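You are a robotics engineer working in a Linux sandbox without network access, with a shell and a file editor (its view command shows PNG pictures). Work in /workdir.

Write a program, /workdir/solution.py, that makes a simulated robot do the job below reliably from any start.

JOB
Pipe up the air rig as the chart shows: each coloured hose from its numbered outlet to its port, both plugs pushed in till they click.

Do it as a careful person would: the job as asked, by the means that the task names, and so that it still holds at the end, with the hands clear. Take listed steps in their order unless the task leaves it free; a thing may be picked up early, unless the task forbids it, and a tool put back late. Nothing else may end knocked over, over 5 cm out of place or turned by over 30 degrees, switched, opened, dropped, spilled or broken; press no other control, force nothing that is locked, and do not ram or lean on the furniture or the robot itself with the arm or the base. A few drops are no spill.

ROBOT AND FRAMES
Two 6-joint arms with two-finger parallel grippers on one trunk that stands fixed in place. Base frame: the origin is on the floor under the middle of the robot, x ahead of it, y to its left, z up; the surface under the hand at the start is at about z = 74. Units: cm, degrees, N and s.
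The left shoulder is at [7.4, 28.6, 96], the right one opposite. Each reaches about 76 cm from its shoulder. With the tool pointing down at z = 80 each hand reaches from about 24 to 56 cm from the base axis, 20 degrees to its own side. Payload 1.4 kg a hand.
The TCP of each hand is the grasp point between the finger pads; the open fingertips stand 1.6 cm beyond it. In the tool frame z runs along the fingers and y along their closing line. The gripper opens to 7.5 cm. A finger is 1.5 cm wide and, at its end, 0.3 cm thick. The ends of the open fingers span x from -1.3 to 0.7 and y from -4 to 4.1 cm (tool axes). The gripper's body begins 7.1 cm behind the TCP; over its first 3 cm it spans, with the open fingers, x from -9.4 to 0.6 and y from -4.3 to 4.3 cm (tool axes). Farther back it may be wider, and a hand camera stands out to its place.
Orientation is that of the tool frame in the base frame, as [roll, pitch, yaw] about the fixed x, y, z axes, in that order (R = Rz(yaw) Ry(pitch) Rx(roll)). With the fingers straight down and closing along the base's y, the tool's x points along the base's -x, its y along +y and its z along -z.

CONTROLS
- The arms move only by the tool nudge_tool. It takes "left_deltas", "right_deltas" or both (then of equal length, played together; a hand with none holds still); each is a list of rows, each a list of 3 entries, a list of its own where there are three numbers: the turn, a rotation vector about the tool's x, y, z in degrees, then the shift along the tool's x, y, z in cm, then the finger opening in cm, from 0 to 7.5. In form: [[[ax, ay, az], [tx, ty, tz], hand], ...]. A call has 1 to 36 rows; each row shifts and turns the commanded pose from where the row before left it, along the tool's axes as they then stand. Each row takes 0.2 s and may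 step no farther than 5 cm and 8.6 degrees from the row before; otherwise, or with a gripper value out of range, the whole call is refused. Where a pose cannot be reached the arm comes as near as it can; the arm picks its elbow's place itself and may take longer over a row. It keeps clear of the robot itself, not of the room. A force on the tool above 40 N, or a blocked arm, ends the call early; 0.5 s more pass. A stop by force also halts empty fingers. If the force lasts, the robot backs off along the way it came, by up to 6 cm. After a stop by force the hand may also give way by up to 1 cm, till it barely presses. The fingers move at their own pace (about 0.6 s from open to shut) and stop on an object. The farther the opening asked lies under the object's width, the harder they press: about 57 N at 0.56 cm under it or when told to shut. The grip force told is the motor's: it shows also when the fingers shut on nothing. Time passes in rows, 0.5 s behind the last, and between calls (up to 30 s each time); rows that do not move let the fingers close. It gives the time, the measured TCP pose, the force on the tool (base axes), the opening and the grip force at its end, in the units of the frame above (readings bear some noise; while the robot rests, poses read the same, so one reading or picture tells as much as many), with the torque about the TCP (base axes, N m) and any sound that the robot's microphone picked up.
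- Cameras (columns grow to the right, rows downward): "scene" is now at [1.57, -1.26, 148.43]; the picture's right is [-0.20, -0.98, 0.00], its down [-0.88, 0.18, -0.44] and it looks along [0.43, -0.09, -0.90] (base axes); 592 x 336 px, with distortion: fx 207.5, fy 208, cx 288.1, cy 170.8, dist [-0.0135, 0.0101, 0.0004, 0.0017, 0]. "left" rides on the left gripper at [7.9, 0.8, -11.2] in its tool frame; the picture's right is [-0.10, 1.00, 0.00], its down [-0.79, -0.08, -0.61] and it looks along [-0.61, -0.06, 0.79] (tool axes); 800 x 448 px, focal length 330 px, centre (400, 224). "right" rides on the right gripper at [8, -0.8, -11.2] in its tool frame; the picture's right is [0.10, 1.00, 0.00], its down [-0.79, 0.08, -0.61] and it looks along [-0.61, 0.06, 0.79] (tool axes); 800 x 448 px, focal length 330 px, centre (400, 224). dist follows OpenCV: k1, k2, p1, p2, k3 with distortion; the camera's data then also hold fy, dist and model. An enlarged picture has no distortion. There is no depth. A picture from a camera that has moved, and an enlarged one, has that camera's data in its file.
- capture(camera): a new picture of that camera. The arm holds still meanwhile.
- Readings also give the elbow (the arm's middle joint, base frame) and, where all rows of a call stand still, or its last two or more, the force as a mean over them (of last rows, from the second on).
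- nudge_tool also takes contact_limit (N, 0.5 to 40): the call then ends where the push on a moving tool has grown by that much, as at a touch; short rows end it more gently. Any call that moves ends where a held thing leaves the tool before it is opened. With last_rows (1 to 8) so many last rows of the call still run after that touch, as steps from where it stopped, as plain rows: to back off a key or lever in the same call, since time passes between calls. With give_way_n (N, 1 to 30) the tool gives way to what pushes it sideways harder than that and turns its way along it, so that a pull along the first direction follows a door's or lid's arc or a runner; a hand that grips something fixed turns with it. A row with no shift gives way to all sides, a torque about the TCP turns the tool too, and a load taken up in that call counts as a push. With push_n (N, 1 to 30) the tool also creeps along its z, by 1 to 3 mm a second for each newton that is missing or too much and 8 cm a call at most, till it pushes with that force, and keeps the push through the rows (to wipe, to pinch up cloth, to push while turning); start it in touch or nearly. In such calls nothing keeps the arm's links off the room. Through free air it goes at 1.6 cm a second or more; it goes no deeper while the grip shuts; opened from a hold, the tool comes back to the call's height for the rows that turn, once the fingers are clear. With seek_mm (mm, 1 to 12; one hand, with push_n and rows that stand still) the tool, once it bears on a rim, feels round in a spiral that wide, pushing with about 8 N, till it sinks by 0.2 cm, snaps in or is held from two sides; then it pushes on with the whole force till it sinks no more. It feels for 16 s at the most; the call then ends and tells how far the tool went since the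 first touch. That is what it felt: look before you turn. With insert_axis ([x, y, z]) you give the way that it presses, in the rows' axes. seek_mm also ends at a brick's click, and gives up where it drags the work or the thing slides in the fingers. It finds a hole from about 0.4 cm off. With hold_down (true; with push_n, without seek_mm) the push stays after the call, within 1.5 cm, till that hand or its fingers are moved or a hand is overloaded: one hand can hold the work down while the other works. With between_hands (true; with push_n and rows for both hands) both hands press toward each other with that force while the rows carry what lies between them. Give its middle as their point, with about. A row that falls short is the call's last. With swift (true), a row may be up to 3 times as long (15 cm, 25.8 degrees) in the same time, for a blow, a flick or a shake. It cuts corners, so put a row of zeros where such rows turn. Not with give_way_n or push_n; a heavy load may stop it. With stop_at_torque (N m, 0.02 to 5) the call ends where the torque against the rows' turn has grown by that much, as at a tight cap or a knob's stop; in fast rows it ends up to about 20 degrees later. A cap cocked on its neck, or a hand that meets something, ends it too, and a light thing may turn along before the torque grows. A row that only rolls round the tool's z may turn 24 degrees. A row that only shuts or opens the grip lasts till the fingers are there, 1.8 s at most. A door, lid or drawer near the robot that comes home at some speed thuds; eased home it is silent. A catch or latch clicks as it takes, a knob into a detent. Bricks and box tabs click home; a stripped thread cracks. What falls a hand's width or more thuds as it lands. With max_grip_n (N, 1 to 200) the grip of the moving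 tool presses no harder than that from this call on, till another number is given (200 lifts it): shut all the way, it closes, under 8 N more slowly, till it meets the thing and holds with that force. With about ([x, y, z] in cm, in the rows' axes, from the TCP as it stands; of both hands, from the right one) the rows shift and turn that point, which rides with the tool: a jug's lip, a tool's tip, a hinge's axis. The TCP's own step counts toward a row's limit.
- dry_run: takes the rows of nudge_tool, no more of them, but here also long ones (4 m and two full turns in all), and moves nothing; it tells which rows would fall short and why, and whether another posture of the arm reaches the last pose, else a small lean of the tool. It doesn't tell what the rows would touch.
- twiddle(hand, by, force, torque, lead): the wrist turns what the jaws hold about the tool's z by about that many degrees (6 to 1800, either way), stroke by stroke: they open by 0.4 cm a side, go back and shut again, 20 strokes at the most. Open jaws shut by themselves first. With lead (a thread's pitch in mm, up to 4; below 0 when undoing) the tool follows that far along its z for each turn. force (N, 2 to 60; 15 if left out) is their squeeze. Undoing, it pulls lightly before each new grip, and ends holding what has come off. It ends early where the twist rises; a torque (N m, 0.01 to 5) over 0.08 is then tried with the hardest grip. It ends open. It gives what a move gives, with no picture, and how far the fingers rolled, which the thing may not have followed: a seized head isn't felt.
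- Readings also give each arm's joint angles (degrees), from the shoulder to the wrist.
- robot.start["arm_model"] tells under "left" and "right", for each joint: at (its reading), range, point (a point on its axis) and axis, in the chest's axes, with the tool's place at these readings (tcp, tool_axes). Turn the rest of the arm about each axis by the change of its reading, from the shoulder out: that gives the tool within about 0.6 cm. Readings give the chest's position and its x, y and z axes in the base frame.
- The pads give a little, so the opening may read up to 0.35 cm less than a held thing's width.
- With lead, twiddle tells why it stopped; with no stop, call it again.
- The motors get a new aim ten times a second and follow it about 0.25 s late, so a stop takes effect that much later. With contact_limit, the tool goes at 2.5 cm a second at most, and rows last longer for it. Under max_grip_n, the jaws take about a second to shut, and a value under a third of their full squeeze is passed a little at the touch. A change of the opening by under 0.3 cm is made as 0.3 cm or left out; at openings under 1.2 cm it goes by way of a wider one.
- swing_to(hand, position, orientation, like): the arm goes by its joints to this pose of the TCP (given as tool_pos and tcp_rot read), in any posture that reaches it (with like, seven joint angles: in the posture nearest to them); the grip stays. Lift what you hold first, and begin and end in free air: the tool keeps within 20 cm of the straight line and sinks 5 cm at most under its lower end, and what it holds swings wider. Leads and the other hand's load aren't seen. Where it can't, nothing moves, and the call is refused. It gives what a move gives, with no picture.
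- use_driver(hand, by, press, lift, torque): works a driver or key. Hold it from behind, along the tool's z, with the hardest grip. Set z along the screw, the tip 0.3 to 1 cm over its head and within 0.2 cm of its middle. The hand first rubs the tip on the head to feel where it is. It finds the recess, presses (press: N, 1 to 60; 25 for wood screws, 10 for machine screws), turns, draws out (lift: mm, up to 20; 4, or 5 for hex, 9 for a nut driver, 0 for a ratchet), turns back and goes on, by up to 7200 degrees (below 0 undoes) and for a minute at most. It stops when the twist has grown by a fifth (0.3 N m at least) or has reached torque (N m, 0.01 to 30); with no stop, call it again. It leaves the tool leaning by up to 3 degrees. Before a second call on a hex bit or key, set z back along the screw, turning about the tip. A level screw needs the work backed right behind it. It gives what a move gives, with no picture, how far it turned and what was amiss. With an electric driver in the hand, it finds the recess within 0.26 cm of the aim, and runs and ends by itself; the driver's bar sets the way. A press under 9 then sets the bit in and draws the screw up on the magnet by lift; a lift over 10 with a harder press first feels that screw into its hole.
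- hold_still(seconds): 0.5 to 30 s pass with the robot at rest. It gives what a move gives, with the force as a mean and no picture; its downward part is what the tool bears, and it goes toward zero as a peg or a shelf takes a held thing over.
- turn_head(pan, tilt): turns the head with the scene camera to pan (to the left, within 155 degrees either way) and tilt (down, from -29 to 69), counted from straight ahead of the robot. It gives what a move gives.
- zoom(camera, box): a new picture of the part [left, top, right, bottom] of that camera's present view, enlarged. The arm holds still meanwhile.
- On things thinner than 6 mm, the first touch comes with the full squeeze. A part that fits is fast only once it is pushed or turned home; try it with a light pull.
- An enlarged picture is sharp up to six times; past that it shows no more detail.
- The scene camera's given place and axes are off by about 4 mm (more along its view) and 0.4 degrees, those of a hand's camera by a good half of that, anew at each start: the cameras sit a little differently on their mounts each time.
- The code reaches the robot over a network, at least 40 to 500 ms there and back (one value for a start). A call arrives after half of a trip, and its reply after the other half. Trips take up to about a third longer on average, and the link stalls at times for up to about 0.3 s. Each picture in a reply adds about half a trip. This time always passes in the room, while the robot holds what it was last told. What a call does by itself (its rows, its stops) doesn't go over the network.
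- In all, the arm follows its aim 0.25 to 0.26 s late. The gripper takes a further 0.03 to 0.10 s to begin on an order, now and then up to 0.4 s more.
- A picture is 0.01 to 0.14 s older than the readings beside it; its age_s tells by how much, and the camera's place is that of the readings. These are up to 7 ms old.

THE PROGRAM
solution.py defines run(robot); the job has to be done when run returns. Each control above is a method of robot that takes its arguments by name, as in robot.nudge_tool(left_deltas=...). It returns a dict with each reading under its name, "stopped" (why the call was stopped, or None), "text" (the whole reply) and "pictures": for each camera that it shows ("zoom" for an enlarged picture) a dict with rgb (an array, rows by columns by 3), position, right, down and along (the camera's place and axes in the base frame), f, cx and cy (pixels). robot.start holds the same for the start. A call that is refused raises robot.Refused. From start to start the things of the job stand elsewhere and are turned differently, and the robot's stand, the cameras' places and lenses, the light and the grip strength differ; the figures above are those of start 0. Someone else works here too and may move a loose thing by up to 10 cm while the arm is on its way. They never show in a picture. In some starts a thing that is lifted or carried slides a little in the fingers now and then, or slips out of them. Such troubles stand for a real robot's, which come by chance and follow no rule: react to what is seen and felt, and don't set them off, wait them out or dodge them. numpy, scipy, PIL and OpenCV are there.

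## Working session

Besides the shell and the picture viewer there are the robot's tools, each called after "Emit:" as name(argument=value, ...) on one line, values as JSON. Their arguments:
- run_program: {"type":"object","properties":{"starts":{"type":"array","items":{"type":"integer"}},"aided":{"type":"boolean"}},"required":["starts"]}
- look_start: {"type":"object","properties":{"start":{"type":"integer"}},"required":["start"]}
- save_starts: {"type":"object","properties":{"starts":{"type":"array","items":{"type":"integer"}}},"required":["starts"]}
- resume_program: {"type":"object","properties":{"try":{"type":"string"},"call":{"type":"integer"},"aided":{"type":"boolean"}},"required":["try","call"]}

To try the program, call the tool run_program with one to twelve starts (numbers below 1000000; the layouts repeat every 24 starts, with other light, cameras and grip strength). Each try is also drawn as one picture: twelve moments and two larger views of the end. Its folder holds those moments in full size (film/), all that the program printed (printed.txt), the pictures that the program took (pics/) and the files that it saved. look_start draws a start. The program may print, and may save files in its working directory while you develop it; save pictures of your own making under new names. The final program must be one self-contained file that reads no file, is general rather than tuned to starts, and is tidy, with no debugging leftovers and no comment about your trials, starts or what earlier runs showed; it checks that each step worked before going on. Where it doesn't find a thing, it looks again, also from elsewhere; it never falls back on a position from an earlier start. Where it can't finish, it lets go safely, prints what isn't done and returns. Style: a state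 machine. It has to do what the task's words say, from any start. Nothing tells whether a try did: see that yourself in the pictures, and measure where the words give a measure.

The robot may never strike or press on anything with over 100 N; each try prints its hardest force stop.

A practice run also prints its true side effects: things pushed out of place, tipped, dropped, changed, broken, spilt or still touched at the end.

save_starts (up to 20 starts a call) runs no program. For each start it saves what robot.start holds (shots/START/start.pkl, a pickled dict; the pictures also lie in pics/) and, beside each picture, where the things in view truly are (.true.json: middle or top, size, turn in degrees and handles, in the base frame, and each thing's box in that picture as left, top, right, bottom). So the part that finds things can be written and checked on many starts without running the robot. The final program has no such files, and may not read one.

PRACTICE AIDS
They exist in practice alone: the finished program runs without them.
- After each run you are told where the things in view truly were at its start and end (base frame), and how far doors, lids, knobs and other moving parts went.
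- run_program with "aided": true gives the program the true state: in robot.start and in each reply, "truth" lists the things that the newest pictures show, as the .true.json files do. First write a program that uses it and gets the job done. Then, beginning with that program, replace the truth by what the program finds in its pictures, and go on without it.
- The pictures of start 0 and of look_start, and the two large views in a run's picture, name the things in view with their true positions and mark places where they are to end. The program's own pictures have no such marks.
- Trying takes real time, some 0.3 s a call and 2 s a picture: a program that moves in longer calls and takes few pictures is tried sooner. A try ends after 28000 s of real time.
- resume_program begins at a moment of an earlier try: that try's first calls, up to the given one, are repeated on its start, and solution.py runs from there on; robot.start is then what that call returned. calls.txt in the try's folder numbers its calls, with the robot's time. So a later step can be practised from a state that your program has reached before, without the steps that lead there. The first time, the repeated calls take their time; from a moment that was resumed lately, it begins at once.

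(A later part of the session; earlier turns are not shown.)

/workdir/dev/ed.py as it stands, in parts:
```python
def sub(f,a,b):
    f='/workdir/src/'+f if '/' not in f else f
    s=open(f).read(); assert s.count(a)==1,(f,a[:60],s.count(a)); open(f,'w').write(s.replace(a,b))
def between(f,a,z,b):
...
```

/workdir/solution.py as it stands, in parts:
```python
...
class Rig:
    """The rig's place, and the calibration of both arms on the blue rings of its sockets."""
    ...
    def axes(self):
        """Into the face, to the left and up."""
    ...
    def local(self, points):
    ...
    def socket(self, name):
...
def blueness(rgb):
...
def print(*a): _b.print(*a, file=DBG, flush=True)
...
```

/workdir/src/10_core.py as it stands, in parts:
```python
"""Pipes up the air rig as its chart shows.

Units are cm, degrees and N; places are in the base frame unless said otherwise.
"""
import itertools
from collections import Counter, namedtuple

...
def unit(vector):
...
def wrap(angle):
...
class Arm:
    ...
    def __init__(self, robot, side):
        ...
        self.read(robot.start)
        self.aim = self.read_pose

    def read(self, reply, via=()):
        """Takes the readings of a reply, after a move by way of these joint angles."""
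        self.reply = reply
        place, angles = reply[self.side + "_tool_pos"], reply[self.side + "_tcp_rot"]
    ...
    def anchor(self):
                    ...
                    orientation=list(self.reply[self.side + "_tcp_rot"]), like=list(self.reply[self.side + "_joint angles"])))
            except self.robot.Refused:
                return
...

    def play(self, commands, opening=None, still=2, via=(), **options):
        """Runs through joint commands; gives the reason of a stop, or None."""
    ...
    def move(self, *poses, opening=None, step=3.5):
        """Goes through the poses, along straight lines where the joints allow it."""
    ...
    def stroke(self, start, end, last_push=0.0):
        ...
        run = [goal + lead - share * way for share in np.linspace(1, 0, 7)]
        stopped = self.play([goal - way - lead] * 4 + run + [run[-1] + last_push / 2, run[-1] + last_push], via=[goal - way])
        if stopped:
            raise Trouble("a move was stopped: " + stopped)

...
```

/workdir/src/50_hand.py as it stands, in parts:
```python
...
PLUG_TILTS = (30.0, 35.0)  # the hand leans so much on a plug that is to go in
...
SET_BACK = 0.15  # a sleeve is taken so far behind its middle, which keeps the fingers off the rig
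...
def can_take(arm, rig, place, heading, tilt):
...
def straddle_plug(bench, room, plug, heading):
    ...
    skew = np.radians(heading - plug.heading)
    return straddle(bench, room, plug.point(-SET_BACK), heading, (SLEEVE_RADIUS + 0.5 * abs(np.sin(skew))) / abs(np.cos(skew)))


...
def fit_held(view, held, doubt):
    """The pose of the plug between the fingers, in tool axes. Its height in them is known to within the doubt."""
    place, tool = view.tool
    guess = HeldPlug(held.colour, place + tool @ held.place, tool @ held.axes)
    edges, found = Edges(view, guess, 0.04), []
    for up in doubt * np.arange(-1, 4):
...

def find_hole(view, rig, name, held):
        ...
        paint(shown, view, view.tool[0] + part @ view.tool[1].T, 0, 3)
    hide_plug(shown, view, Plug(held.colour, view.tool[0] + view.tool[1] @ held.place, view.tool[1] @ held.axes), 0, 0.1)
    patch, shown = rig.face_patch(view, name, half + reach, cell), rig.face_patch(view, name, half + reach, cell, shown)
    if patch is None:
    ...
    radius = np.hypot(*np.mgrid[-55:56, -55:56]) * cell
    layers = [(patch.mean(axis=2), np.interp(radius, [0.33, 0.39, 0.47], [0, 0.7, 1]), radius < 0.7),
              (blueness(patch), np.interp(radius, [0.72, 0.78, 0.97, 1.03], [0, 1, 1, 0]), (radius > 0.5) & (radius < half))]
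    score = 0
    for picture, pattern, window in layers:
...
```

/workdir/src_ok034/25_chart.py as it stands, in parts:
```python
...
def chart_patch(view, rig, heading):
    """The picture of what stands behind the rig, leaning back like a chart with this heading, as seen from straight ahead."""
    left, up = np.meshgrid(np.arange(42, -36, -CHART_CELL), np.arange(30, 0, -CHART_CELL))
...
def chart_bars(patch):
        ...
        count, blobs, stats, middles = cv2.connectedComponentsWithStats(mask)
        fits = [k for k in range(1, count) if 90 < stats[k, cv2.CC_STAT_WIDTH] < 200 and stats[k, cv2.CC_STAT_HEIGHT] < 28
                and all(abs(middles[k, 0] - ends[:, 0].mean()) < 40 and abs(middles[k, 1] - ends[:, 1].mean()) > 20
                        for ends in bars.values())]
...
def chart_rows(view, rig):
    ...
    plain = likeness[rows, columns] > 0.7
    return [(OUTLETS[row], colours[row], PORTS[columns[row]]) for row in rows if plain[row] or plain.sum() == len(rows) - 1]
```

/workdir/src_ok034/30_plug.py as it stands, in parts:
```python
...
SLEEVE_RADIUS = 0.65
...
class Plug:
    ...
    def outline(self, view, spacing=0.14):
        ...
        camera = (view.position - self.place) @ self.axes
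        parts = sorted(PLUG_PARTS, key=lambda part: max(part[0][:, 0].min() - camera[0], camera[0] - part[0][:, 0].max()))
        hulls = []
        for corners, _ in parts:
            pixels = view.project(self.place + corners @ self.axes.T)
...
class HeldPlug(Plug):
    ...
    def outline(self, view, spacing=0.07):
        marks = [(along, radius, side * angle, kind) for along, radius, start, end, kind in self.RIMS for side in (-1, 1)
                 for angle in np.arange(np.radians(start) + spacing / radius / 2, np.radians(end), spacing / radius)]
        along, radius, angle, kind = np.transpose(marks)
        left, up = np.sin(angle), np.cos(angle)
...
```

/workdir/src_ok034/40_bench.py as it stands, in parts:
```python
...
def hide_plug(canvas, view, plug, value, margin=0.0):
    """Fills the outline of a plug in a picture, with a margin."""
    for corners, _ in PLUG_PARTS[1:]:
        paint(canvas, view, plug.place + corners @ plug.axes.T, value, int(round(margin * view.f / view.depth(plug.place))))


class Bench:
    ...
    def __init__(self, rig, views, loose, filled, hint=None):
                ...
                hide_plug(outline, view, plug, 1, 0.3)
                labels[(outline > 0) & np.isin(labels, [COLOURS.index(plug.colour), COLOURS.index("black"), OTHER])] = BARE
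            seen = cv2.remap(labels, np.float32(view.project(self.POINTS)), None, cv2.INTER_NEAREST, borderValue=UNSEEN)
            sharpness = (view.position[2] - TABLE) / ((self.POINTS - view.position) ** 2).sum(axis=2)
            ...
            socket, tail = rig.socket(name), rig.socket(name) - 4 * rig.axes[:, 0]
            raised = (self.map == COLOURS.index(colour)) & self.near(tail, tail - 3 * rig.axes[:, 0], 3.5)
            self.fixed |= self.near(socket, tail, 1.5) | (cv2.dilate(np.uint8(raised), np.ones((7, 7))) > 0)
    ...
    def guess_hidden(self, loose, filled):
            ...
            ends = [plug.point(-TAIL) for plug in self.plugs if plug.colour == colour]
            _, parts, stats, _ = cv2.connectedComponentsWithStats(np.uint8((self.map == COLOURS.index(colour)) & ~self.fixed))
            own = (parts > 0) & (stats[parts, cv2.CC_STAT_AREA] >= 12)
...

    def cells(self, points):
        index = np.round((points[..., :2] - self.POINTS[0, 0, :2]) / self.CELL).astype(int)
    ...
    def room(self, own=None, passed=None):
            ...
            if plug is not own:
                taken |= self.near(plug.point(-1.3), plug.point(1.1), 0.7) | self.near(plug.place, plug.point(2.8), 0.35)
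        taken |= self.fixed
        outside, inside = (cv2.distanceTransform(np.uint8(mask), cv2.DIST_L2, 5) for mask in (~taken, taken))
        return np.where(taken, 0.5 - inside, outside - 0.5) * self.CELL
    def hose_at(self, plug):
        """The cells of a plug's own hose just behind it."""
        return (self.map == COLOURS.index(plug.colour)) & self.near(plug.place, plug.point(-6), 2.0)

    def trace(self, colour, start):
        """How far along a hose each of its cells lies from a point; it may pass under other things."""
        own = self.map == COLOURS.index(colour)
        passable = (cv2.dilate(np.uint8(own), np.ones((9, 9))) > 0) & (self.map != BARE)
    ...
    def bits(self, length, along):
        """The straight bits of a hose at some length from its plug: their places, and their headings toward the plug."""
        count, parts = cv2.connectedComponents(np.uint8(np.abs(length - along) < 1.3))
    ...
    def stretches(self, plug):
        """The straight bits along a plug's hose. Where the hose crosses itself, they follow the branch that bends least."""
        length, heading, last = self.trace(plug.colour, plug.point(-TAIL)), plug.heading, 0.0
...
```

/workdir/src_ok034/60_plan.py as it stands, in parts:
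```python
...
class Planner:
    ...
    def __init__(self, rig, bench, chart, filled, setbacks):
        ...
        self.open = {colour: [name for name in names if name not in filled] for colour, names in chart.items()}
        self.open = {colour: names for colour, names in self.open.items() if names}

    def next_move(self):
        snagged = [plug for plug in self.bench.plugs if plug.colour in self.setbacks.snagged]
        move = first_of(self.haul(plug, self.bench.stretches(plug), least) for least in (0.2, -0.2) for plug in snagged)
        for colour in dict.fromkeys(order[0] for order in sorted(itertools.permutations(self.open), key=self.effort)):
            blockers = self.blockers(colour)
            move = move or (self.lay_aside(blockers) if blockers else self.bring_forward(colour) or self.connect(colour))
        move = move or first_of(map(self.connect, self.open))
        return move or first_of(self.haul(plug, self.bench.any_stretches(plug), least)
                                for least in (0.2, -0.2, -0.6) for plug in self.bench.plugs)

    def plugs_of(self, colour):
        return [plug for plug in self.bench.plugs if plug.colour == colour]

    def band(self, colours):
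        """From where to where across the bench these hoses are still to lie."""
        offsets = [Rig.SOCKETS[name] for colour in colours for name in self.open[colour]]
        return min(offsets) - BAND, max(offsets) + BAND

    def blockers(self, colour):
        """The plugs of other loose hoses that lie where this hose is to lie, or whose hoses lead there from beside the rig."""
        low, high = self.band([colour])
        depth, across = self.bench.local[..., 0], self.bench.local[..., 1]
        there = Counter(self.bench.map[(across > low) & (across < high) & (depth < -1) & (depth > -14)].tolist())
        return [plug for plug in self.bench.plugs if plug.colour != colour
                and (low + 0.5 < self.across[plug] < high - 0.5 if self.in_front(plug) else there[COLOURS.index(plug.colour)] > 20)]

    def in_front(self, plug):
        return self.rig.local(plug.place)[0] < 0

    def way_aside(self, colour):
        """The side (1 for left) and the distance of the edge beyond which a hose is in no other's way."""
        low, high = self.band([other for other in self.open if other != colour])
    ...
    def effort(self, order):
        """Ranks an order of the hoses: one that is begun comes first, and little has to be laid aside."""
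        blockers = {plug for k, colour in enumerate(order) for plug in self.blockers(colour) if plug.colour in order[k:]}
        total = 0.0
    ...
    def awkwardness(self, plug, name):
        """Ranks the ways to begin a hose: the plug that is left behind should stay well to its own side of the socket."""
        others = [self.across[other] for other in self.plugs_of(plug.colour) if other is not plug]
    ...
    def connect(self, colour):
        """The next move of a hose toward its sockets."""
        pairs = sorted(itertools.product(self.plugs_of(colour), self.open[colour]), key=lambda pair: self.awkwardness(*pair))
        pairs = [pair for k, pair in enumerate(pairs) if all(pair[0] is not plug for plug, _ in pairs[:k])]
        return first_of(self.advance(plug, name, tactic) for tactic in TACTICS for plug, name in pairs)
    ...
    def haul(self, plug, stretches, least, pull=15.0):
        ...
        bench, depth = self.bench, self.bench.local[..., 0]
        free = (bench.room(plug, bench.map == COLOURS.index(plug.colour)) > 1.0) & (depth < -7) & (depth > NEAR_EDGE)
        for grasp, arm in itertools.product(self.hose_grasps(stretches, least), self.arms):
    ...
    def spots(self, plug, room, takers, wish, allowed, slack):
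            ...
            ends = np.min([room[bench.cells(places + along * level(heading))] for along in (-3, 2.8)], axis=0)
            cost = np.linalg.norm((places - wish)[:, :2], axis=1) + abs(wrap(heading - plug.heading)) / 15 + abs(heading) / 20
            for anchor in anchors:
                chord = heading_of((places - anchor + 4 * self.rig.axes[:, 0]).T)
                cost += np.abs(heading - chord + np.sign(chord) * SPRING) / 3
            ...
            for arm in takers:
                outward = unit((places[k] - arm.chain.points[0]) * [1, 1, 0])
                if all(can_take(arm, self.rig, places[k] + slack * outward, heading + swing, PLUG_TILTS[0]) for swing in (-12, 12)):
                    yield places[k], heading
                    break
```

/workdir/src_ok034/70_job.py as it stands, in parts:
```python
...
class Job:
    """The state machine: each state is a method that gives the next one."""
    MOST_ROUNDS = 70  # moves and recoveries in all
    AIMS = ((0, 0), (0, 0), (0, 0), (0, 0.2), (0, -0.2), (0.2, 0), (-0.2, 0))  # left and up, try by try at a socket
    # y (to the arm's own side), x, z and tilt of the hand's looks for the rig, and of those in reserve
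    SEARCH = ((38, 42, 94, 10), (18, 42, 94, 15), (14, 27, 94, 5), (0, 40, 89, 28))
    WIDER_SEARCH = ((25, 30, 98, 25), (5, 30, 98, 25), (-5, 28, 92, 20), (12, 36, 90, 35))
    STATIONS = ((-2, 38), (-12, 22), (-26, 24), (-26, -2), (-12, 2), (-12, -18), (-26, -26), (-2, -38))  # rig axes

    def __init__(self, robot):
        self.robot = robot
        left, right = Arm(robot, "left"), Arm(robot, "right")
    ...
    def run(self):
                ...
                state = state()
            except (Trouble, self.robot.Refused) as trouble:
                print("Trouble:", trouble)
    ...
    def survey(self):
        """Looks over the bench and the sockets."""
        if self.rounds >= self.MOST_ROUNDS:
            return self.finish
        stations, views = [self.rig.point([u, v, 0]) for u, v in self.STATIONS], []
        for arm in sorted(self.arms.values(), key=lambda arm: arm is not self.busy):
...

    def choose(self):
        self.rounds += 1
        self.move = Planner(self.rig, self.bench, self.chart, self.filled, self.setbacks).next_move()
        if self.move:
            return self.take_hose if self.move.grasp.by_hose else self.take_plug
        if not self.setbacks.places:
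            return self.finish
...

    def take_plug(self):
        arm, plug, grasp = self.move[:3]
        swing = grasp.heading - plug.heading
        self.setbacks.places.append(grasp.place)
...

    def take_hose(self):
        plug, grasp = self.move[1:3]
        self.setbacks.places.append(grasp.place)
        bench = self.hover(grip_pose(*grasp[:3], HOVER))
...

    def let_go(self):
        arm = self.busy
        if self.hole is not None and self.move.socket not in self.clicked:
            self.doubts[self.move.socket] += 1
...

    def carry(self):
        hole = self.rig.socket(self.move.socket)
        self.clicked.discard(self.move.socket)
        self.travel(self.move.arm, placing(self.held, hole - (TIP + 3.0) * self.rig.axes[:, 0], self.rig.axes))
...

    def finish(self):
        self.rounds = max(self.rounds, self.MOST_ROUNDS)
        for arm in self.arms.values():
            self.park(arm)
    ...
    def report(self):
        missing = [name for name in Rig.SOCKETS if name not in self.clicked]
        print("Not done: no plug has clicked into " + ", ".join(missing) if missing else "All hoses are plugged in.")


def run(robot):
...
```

```bash
cd /workdir/dev && cat > /tmp/e4.py <<'E'
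from ed import *
C,CH,PL,B,H,P,J='10_core.py','25_chart.py','30_plug.py','40_bench.py','50_hand.py','60_plan.py','70_job.py'
sub(C,'''"""Pipes up the air rig as its chart shows.

Units''','''"""Pipes up the air rig as its chart shows.

Both arms are calibrated on the rig's sockets with their hand cameras. Then the robot looks over the bench,
makes one move with one plug or hose, and looks again, until every socket has the plug that the chart gives it.

Units''')
between(C,'''            self.aim = self.read_pose
            try:''','''            except self.robot.Refused''','''            self.aim = self.read_pose
            place, angles, joints = (list(self.reply[self.side + key]) for key in ("_tool_pos", "_tcp_rot", "_joint angles"))
            try:
                self.read(self.robot.swing_to(hand=self.side, position=place, orientation=angles, like=joints))
''')
sub(C,'''            place, angles, joints = (list(self.reply[self.side + key]) for key in ("_tool_pos", "_tcp_rot", "_joint angles"))
''','''            keys = "_tool_pos", "_tcp_rot", "_joint angles"
            place, angles, joints = (list(self.reply[self.side + key]) for key in keys)
''')
sub(C,'''        stopped = self.play([goal - way - lead] * 4 + run + [run[-1] + last_push / 2, run[-1] + last_push], via=[goal - way])
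''','''        push = [run[-1] + last_push / 2, run[-1] + last_push]
        stopped = self.play([goal - way - lead] * 4 + run + push, via=[goal - way])
''')
sub(CH,'"""The picture of what stands behind the rig, leaning back like a chart with this heading, as seen from straight ahead."""','"""What stands behind the rig, leaning back like a chart with this heading, as seen from straight ahead."""')
sub(CH,'''        fits = [k for k in range(1, count) if 90 < stats[k, cv2.CC_STAT_WIDTH] < 200 and stats[k, cv2.CC_STAT_HEIGHT] < 28
''','''        widths, heights = stats[:, cv2.CC_STAT_WIDTH], stats[:, cv2.CC_STAT_HEIGHT]
        fits = [k for k in range(1, count) if 90 < widths[k] < 200 and heights[k] < 28
''')
sub(CH,'''PORTS[columns[row]]) for row in rows if plain[row] or''','''PORTS[columns[row]]) for row in rows
            if plain[row] or''')
sub(PL,'''        parts = sorted(PLUG_PARTS, key=lambda part: max(part[0][:, 0].min() - camera[0], camera[0] - part[0][:, 0].max()))
''','''        parts = sorted(PLUG_PARTS,
                       key=lambda part: max(part[0][:, 0].min() - camera[0], camera[0] - part[0][:, 0].max()))
''')
sub(PL,'''side * angle, kind) for along, radius, start, end, kind in self.RIMS for side in (-1, 1)
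''','''side * angle, kind)
                 for along, radius, start, end, kind in self.RIMS for side in (-1, 1)
''')
sub(B,'''    for corners, _ in PLUG_PARTS[1:]:
        paint(canvas, view, plug.place + corners @ plug.axes.T, value, int(round(margin * view.f / view.depth(plug.place))))
''','''    pixels = int(round(margin * view.f / view.depth(plug.place)))
    for corners, _ in PLUG_PARTS[1:]:
        paint(canvas, view, plug.place + corners @ plug.axes.T, value, pixels)
''')
sub(B,'''                labels[(outline > 0) & np.isin(labels, [COLOURS.index(plug.colour), COLOURS.index("black"), OTHER])] = BARE
''','''                own = np.isin(labels, [COLOURS.index(plug.colour), COLOURS.index("black"), OTHER])
                labels[(outline > 0) & own] = BARE
''')
sub(B,'''cv2.connectedComponentsWithStats(np.uint8((self.map == COLOURS.index(colour)) & ~self.fixed))''','''cv2.connectedComponentsWithStats(np.uint8(self.hose(colour) & ~self.fixed))''')
sub(B,'''    def cells(self, points):''','''    def hose(self, colour):
        """The cells that show a hose's colour."""
        return self.map == COLOURS.index(colour)

    def cells(self, points):''')
s=open('/workdir/src/'+B).read()
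for a,b in (('(self.map == COLOURS.index(colour))','self.hose(colour)'),('(self.map == COLOURS.index(plug.colour))','self.hose(plug.colour)'),('own = self.map == COLOURS.index(colour)','own = self.hose(colour)')): s=s.replace(a,b)
open('/workdir/src/'+B,'w').write(s)
sub(B,'''                taken |= self.near(plug.point(-1.3), plug.point(1.1), 0.7) | self.near(plug.place, plug.point(2.8), 0.35)
''','''                taken |= self.near(plug.point(-1.3), plug.point(1.1), 0.7)
                taken |= self.near(plug.place, plug.point(2.8), 0.35)
''')
sub(B,'"""The straight bits of a hose at some length from its plug: their places, and their headings toward the plug."""','"""The straight bits of a hose at some length from its plug: their places, and headings toward the plug."""')
sub(B,'"""The straight bits along a plug\'s hose. Where the hose crosses itself, they follow the branch that bends least."""','"""The straight bits along a plug\'s hose. Where it crosses itself, they follow the branch that bends least."""')
sub(H,'''    return straddle(bench, room, plug.point(-SET_BACK), heading, (SLEEVE_RADIUS + 0.5 * abs(np.sin(skew))) / abs(np.cos(skew)))
''','''    radius = (SLEEVE_RADIUS + 0.5 * abs(np.sin(skew))) / abs(np.cos(skew))
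    return straddle(bench, room, plug.point(-SET_BACK), heading, radius)
''')
sub(H,'''    hide_plug(shown, view, Plug(held.colour, view.tool[0] + view.tool[1] @ held.place, view.tool[1] @ held.axes), 0, 0.1)
''','''    place, tool = view.tool
    hide_plug(shown, view, Plug(held.colour, place + tool @ held.place, tool @ held.axes), 0, 0.1)
''')
between(H,'    layers = [(patch.mean','    score = 0','''    hole = np.interp(radius, [0.33, 0.39, 0.47], [0, 0.7, 1])
    ring = np.interp(radius, [0.72, 0.78, 0.97, 1.03], [0, 1, 1, 0])
    layers = [(patch.mean(axis=2), hole, radius < 0.7), (blueness(patch), ring, (radius > 0.5) & (radius < half))]
''')
between(P,'    def next_move(self):','    def plugs_of','''    def next_move(self):
        """Frees a snagged hose first; else goes on in the best order, else in any, else tugs at any bit of hose."""
        bench = self.bench
        snagged = [plug for plug in bench.plugs if plug.colour in self.setbacks.snagged]
        colours = dict.fromkeys(order[0] for order in sorted(itertools.permutations(self.open), key=self.effort))
        return (first_of(self.haul(plug, bench.stretches(plug), least) for least in (0.2, -0.2) for plug in snagged)
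                or first_of(map(self.work_on, colours))
                or first_of(map(self.connect, self.open))
                or first_of(self.haul(plug, bench.any_stretches(plug), least)
                            for least in (0.2, -0.2, -0.6) for plug in bench.plugs))

    def work_on(self, colour):
        blockers = self.blockers(colour)
        return self.lay_aside(blockers) if blockers else self.bring_forward(colour) or self.connect(colour)

''')
between(P,'    def blockers(self','    def in_front','''    def blockers(self, colour):
        """The other loose plugs where this hose is to lie, and those beside the rig whose hoses lead there."""
        low, high = self.band([colour])
        depth, across = self.bench.local[..., 0], self.bench.local[..., 1]
        there = (across > low) & (across < high) & (depth < -1) & (depth > -14)

        def blocks(plug):
            if self.in_front(plug):
                return low + 0.5 < self.across[plug] < high - 0.5
            return self.bench.hose(plug.colour)[there].sum() > 20
        return [plug for plug in self.bench.plugs if plug.colour != colour and blocks(plug)]

''')
sub(P,'''        self.open = {colour: names for colour, names in self.open.items() if names}
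''','''        self.open = {colour: names for colour, names in self.open.items() if names}
        self.in_way = {colour: self.blockers(colour) for colour in self.open}
''')
sub(P,'''        blockers = self.blockers(colour)
        return self.lay_aside''','''        blockers = self.in_way[colour]
        return self.lay_aside''')
sub(P,'for plug in self.blockers(colour) if plug.colour in order[k:]}','for plug in self.in_way[colour] if plug.colour in order[k:]}')
sub(P,'"""Ranks the ways to begin a hose: the plug that is left behind should stay well to its own side of the socket."""','"""Ranks the ways to begin a hose: the plug left behind should stay well to its own side of the socket."""')
sub(P,'''        pairs = sorted(itertools.product(self.plugs_of(colour), self.open[colour]), key=lambda pair: self.awkwardness(*pair))
''','''        pairs = itertools.product(self.plugs_of(colour), self.open[colour])
        pairs = sorted(pairs, key=lambda pair: self.awkwardness(*pair))
''')
sub(P,'''            cost = np.linalg.norm((places - wish)[:, :2], axis=1) + abs(wrap(heading - plug.heading)) / 15 + abs(heading) / 20
''','''            cost = np.linalg.norm((places - wish)[:, :2], axis=1)
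            cost += abs(wrap(heading - plug.heading)) / 15 + abs(heading) / 20
''')
sub(P,'''                outward = unit((places[k] - arm.chain.points[0]) * [1, 1, 0])
                if all(can_take(arm, self.rig, places[k] + slack * outward, heading + swing, PLUG_TILTS[0]) for swing in (-12, 12)):
''','''                farther = places[k] + slack * unit((places[k] - arm.chain.points[0]) * [1, 1, 0])
                if all(can_take(arm, self.rig, farther, heading + swing, PLUG_TILTS[0]) for swing in (-12, 12)):
''')
sub(P,'bench.room(plug, bench.map == COLOURS.index(plug.colour))','bench.room(plug, bench.hose(plug.colour))')
sub(J,'''    """The state machine: each state is a method that gives the next one."""
''','''    """The state machine: each state is a method that gives the next one.

    find_rig > read_chart > survey > choose, and from there one of
        take_plug > draw_back > carry > align > push > seat > check > let_go > survey
        take_plug > draw_back > lay > let_go > survey
        take_hose > draw_clear > lay > let_go > survey
    until survey finds nothing left to do: finish > report.
    withdraw, put_back, retake and recover deal with steps that did not work.
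    """
''')
sub(J,'''        if self.rounds >= self.MOST_ROUNDS:
            return self.finish
        stations''','''        stations''')
sub(J,'''    def choose(self):
        self.rounds += 1
''','''    def choose(self):
        """Plans the next move. Where there is none, it forgets what has failed and looks once more."""
        self.rounds += 1
        if self.rounds > self.MOST_ROUNDS:
            return self.finish
''')
sub(J,'''        missing = [name for name in Rig.SOCKETS if name not in self.clicked]
        print("Not done: no plug has clicked into " + ", ".join(missing) if missing else "All hoses are plugged in.")
''','''        missing = [name for name in Rig.SOCKETS if name not in self.clicked or name not in self.filled]
        print("Not done: no plug is home in " + ", ".join(missing) if missing else "All hoses are plugged in.")
''')
sub(J,'''            except (Trouble, self.robot.Refused) as trouble:''','''            except (Trouble, ValueError, self.robot.Refused) as trouble:''')
sub(J,'''    def take_plug(self):
''','''    def take_plug(self):
        """Looks at the plug once more from close by, and takes it where it lies now."""
''')
sub(J,'''    def take_hose(self):
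''','''    def take_hose(self):
        """Looks at the hose once more from close by, and takes it with a light grip."""
''')
sub(J,'''    def carry(self):
''','''    def carry(self):
        """Brings the held plug before its socket."""
''')
sub(J,'''    def let_go(self):
''','''    def let_go(self):
        """Opens the fingers and lifts the hand clear."""
''')
sub(J,'''    def finish(self):
''','''    def finish(self):
        """Takes both hands away from the rig."""
''')
E
PYTHONPATH=. python /tmp/e4.py; cat > final.sh <<'E'
cd /workdir && cat src/*.py | python -c "
import re,sys
s=sys.stdin.read(); s=re.sub(r'\n+(# -{20,})', r'\n\n\n\1', s); s=re.sub(r'\n{4,}','\n\n\n',s); sys.stdout.write(s)" > solution.py && python -m py_compile solution.py && rm -rf __pycache__
E
grep -n '.\{121,\}' ../src/*.py; OMP_NUM_THREADS=1 python t_plan.py 031_start47:0,3,10,13 031_start38:0 031_start24:0 031_start34:0 029_start14:11,13; sh b.sh
```

```text
031_start47 0 0.1s left yellow [51.69 37.18] h35 t30  -> (array([39., 37.]), 30) []
031_start47 3 0.0s left blue [43.45  4.53] h-1 t35  -> 1 []
031_start47 10 0.1s left yellow [51.6  37.48] h35 t30  -> (array([39., 37.]), 30) []
031_start47 13 1.5s left yellow [35.17 20.01] h-29 t15 HOSE -> (array([30.5,  4. ]), -29) []
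031_start38 0 0.1s left black [43.1  23.55] h8 t30  -> (array([40., 33.]), 0) []
031_start24 0 0.1s left yellow [40.85 18.9 ] h2 t30  -> (array([40., 39.]), 0) []
031_start34 0 0.1s left yellow [48.36 28.  ] h14 t30  -> (array([46., 34.]), 15) []
029_start14 11 0.7s right green [ 40.22 -24.21] h-11 t15 HOSE -> (array([ 29.57, -18.6 ]), -36) []
029_start14 13 0.5s right green [ 36.29 -21.96] h12 t15 HOSE -> (array([ 31.04, -21.46]), -21) []
```

```bash
cd /workdir; ls src dev; wc -l src/*.py solution.py; cat dev/final.sh dev/b.sh; ls runs | tail -5
```

```text
dev:
b.sh
ba0.pkl
base.py
e0.pkl
e_fin.py
e_held.py
e_join.py
e_rim.py
e_rim2.py
e_rim3.py
e_see.py
e_var.py
ed.py
exp_fric.py
exp_geo.py
exp_scene.py
exp_survey.py
final.sh
fric.py
fric2.py
geo1.py
geo2.py
geo3.py
held.pkl
hook.py
lay.py
load.py
maps.py
mk_held.py
obs.pkl
pics.py
plays.py
r.sh
reach.py
resume.py
resume.txt
sheet.py
sight.pkl
t_cal.py
t_cal2.py
t_ch0.py
t_ch1.py
t_ch2.py
t_ch3.py
t_dbg.py
t_depth.py
t_fit.py
t_fric.py
t_geom.py
t_grip.py
t_held.py
t_home.py
t_home2.py
t_hov.py
t_hov2.py
t_ins.py
t_lay.py
t_m2.py
t_model.py
t_none.py
t_obs.py
t_pl.py
t_plan.py
t_plug.py
t_pokes.py
t_rais2.py
t_raised.py
t_seat.py
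t_second.py
t_spot.py
t_tip.py
t_tr.py
t_tri.py
t_tri2.py
t_zoom.py
tri_027_start1.pkl
tri_027_start7.pkl

src:
10_core.py
20_rig.py
25_chart.py
30_plug.py
40_bench.py
50_hand.py
60_plan.py
70_job.py
   346 src/10_core.py
   212 src/20_rig.py
    82 src/25_chart.py
   172 src/30_plug.py
   317 src/40_bench.py
   154 src/50_hand.py
   252 src/60_plan.py
   421 src/70_job.py
  2060 solution.py
  4016 total
cd /workdir && cat src/*.py | python -c "
import re,sys
s=sys.stdin.read(); s=re.sub(r'\n+(# -{20,})', r'\n\n\n\1', s); s=re.sub(r'\n{4,}','\n\n\n',s); sys.stdout.write(s)" > solution.py && python -m py_compile solution.py && rm -rf __pycache__
cd /workdir && cat src/*.py dev/hook.py > solution.py && python -m py_compile solution.py && rm -rf __pycache__
034_start62
034_start66
034_start68
034_start70
034_start71
```

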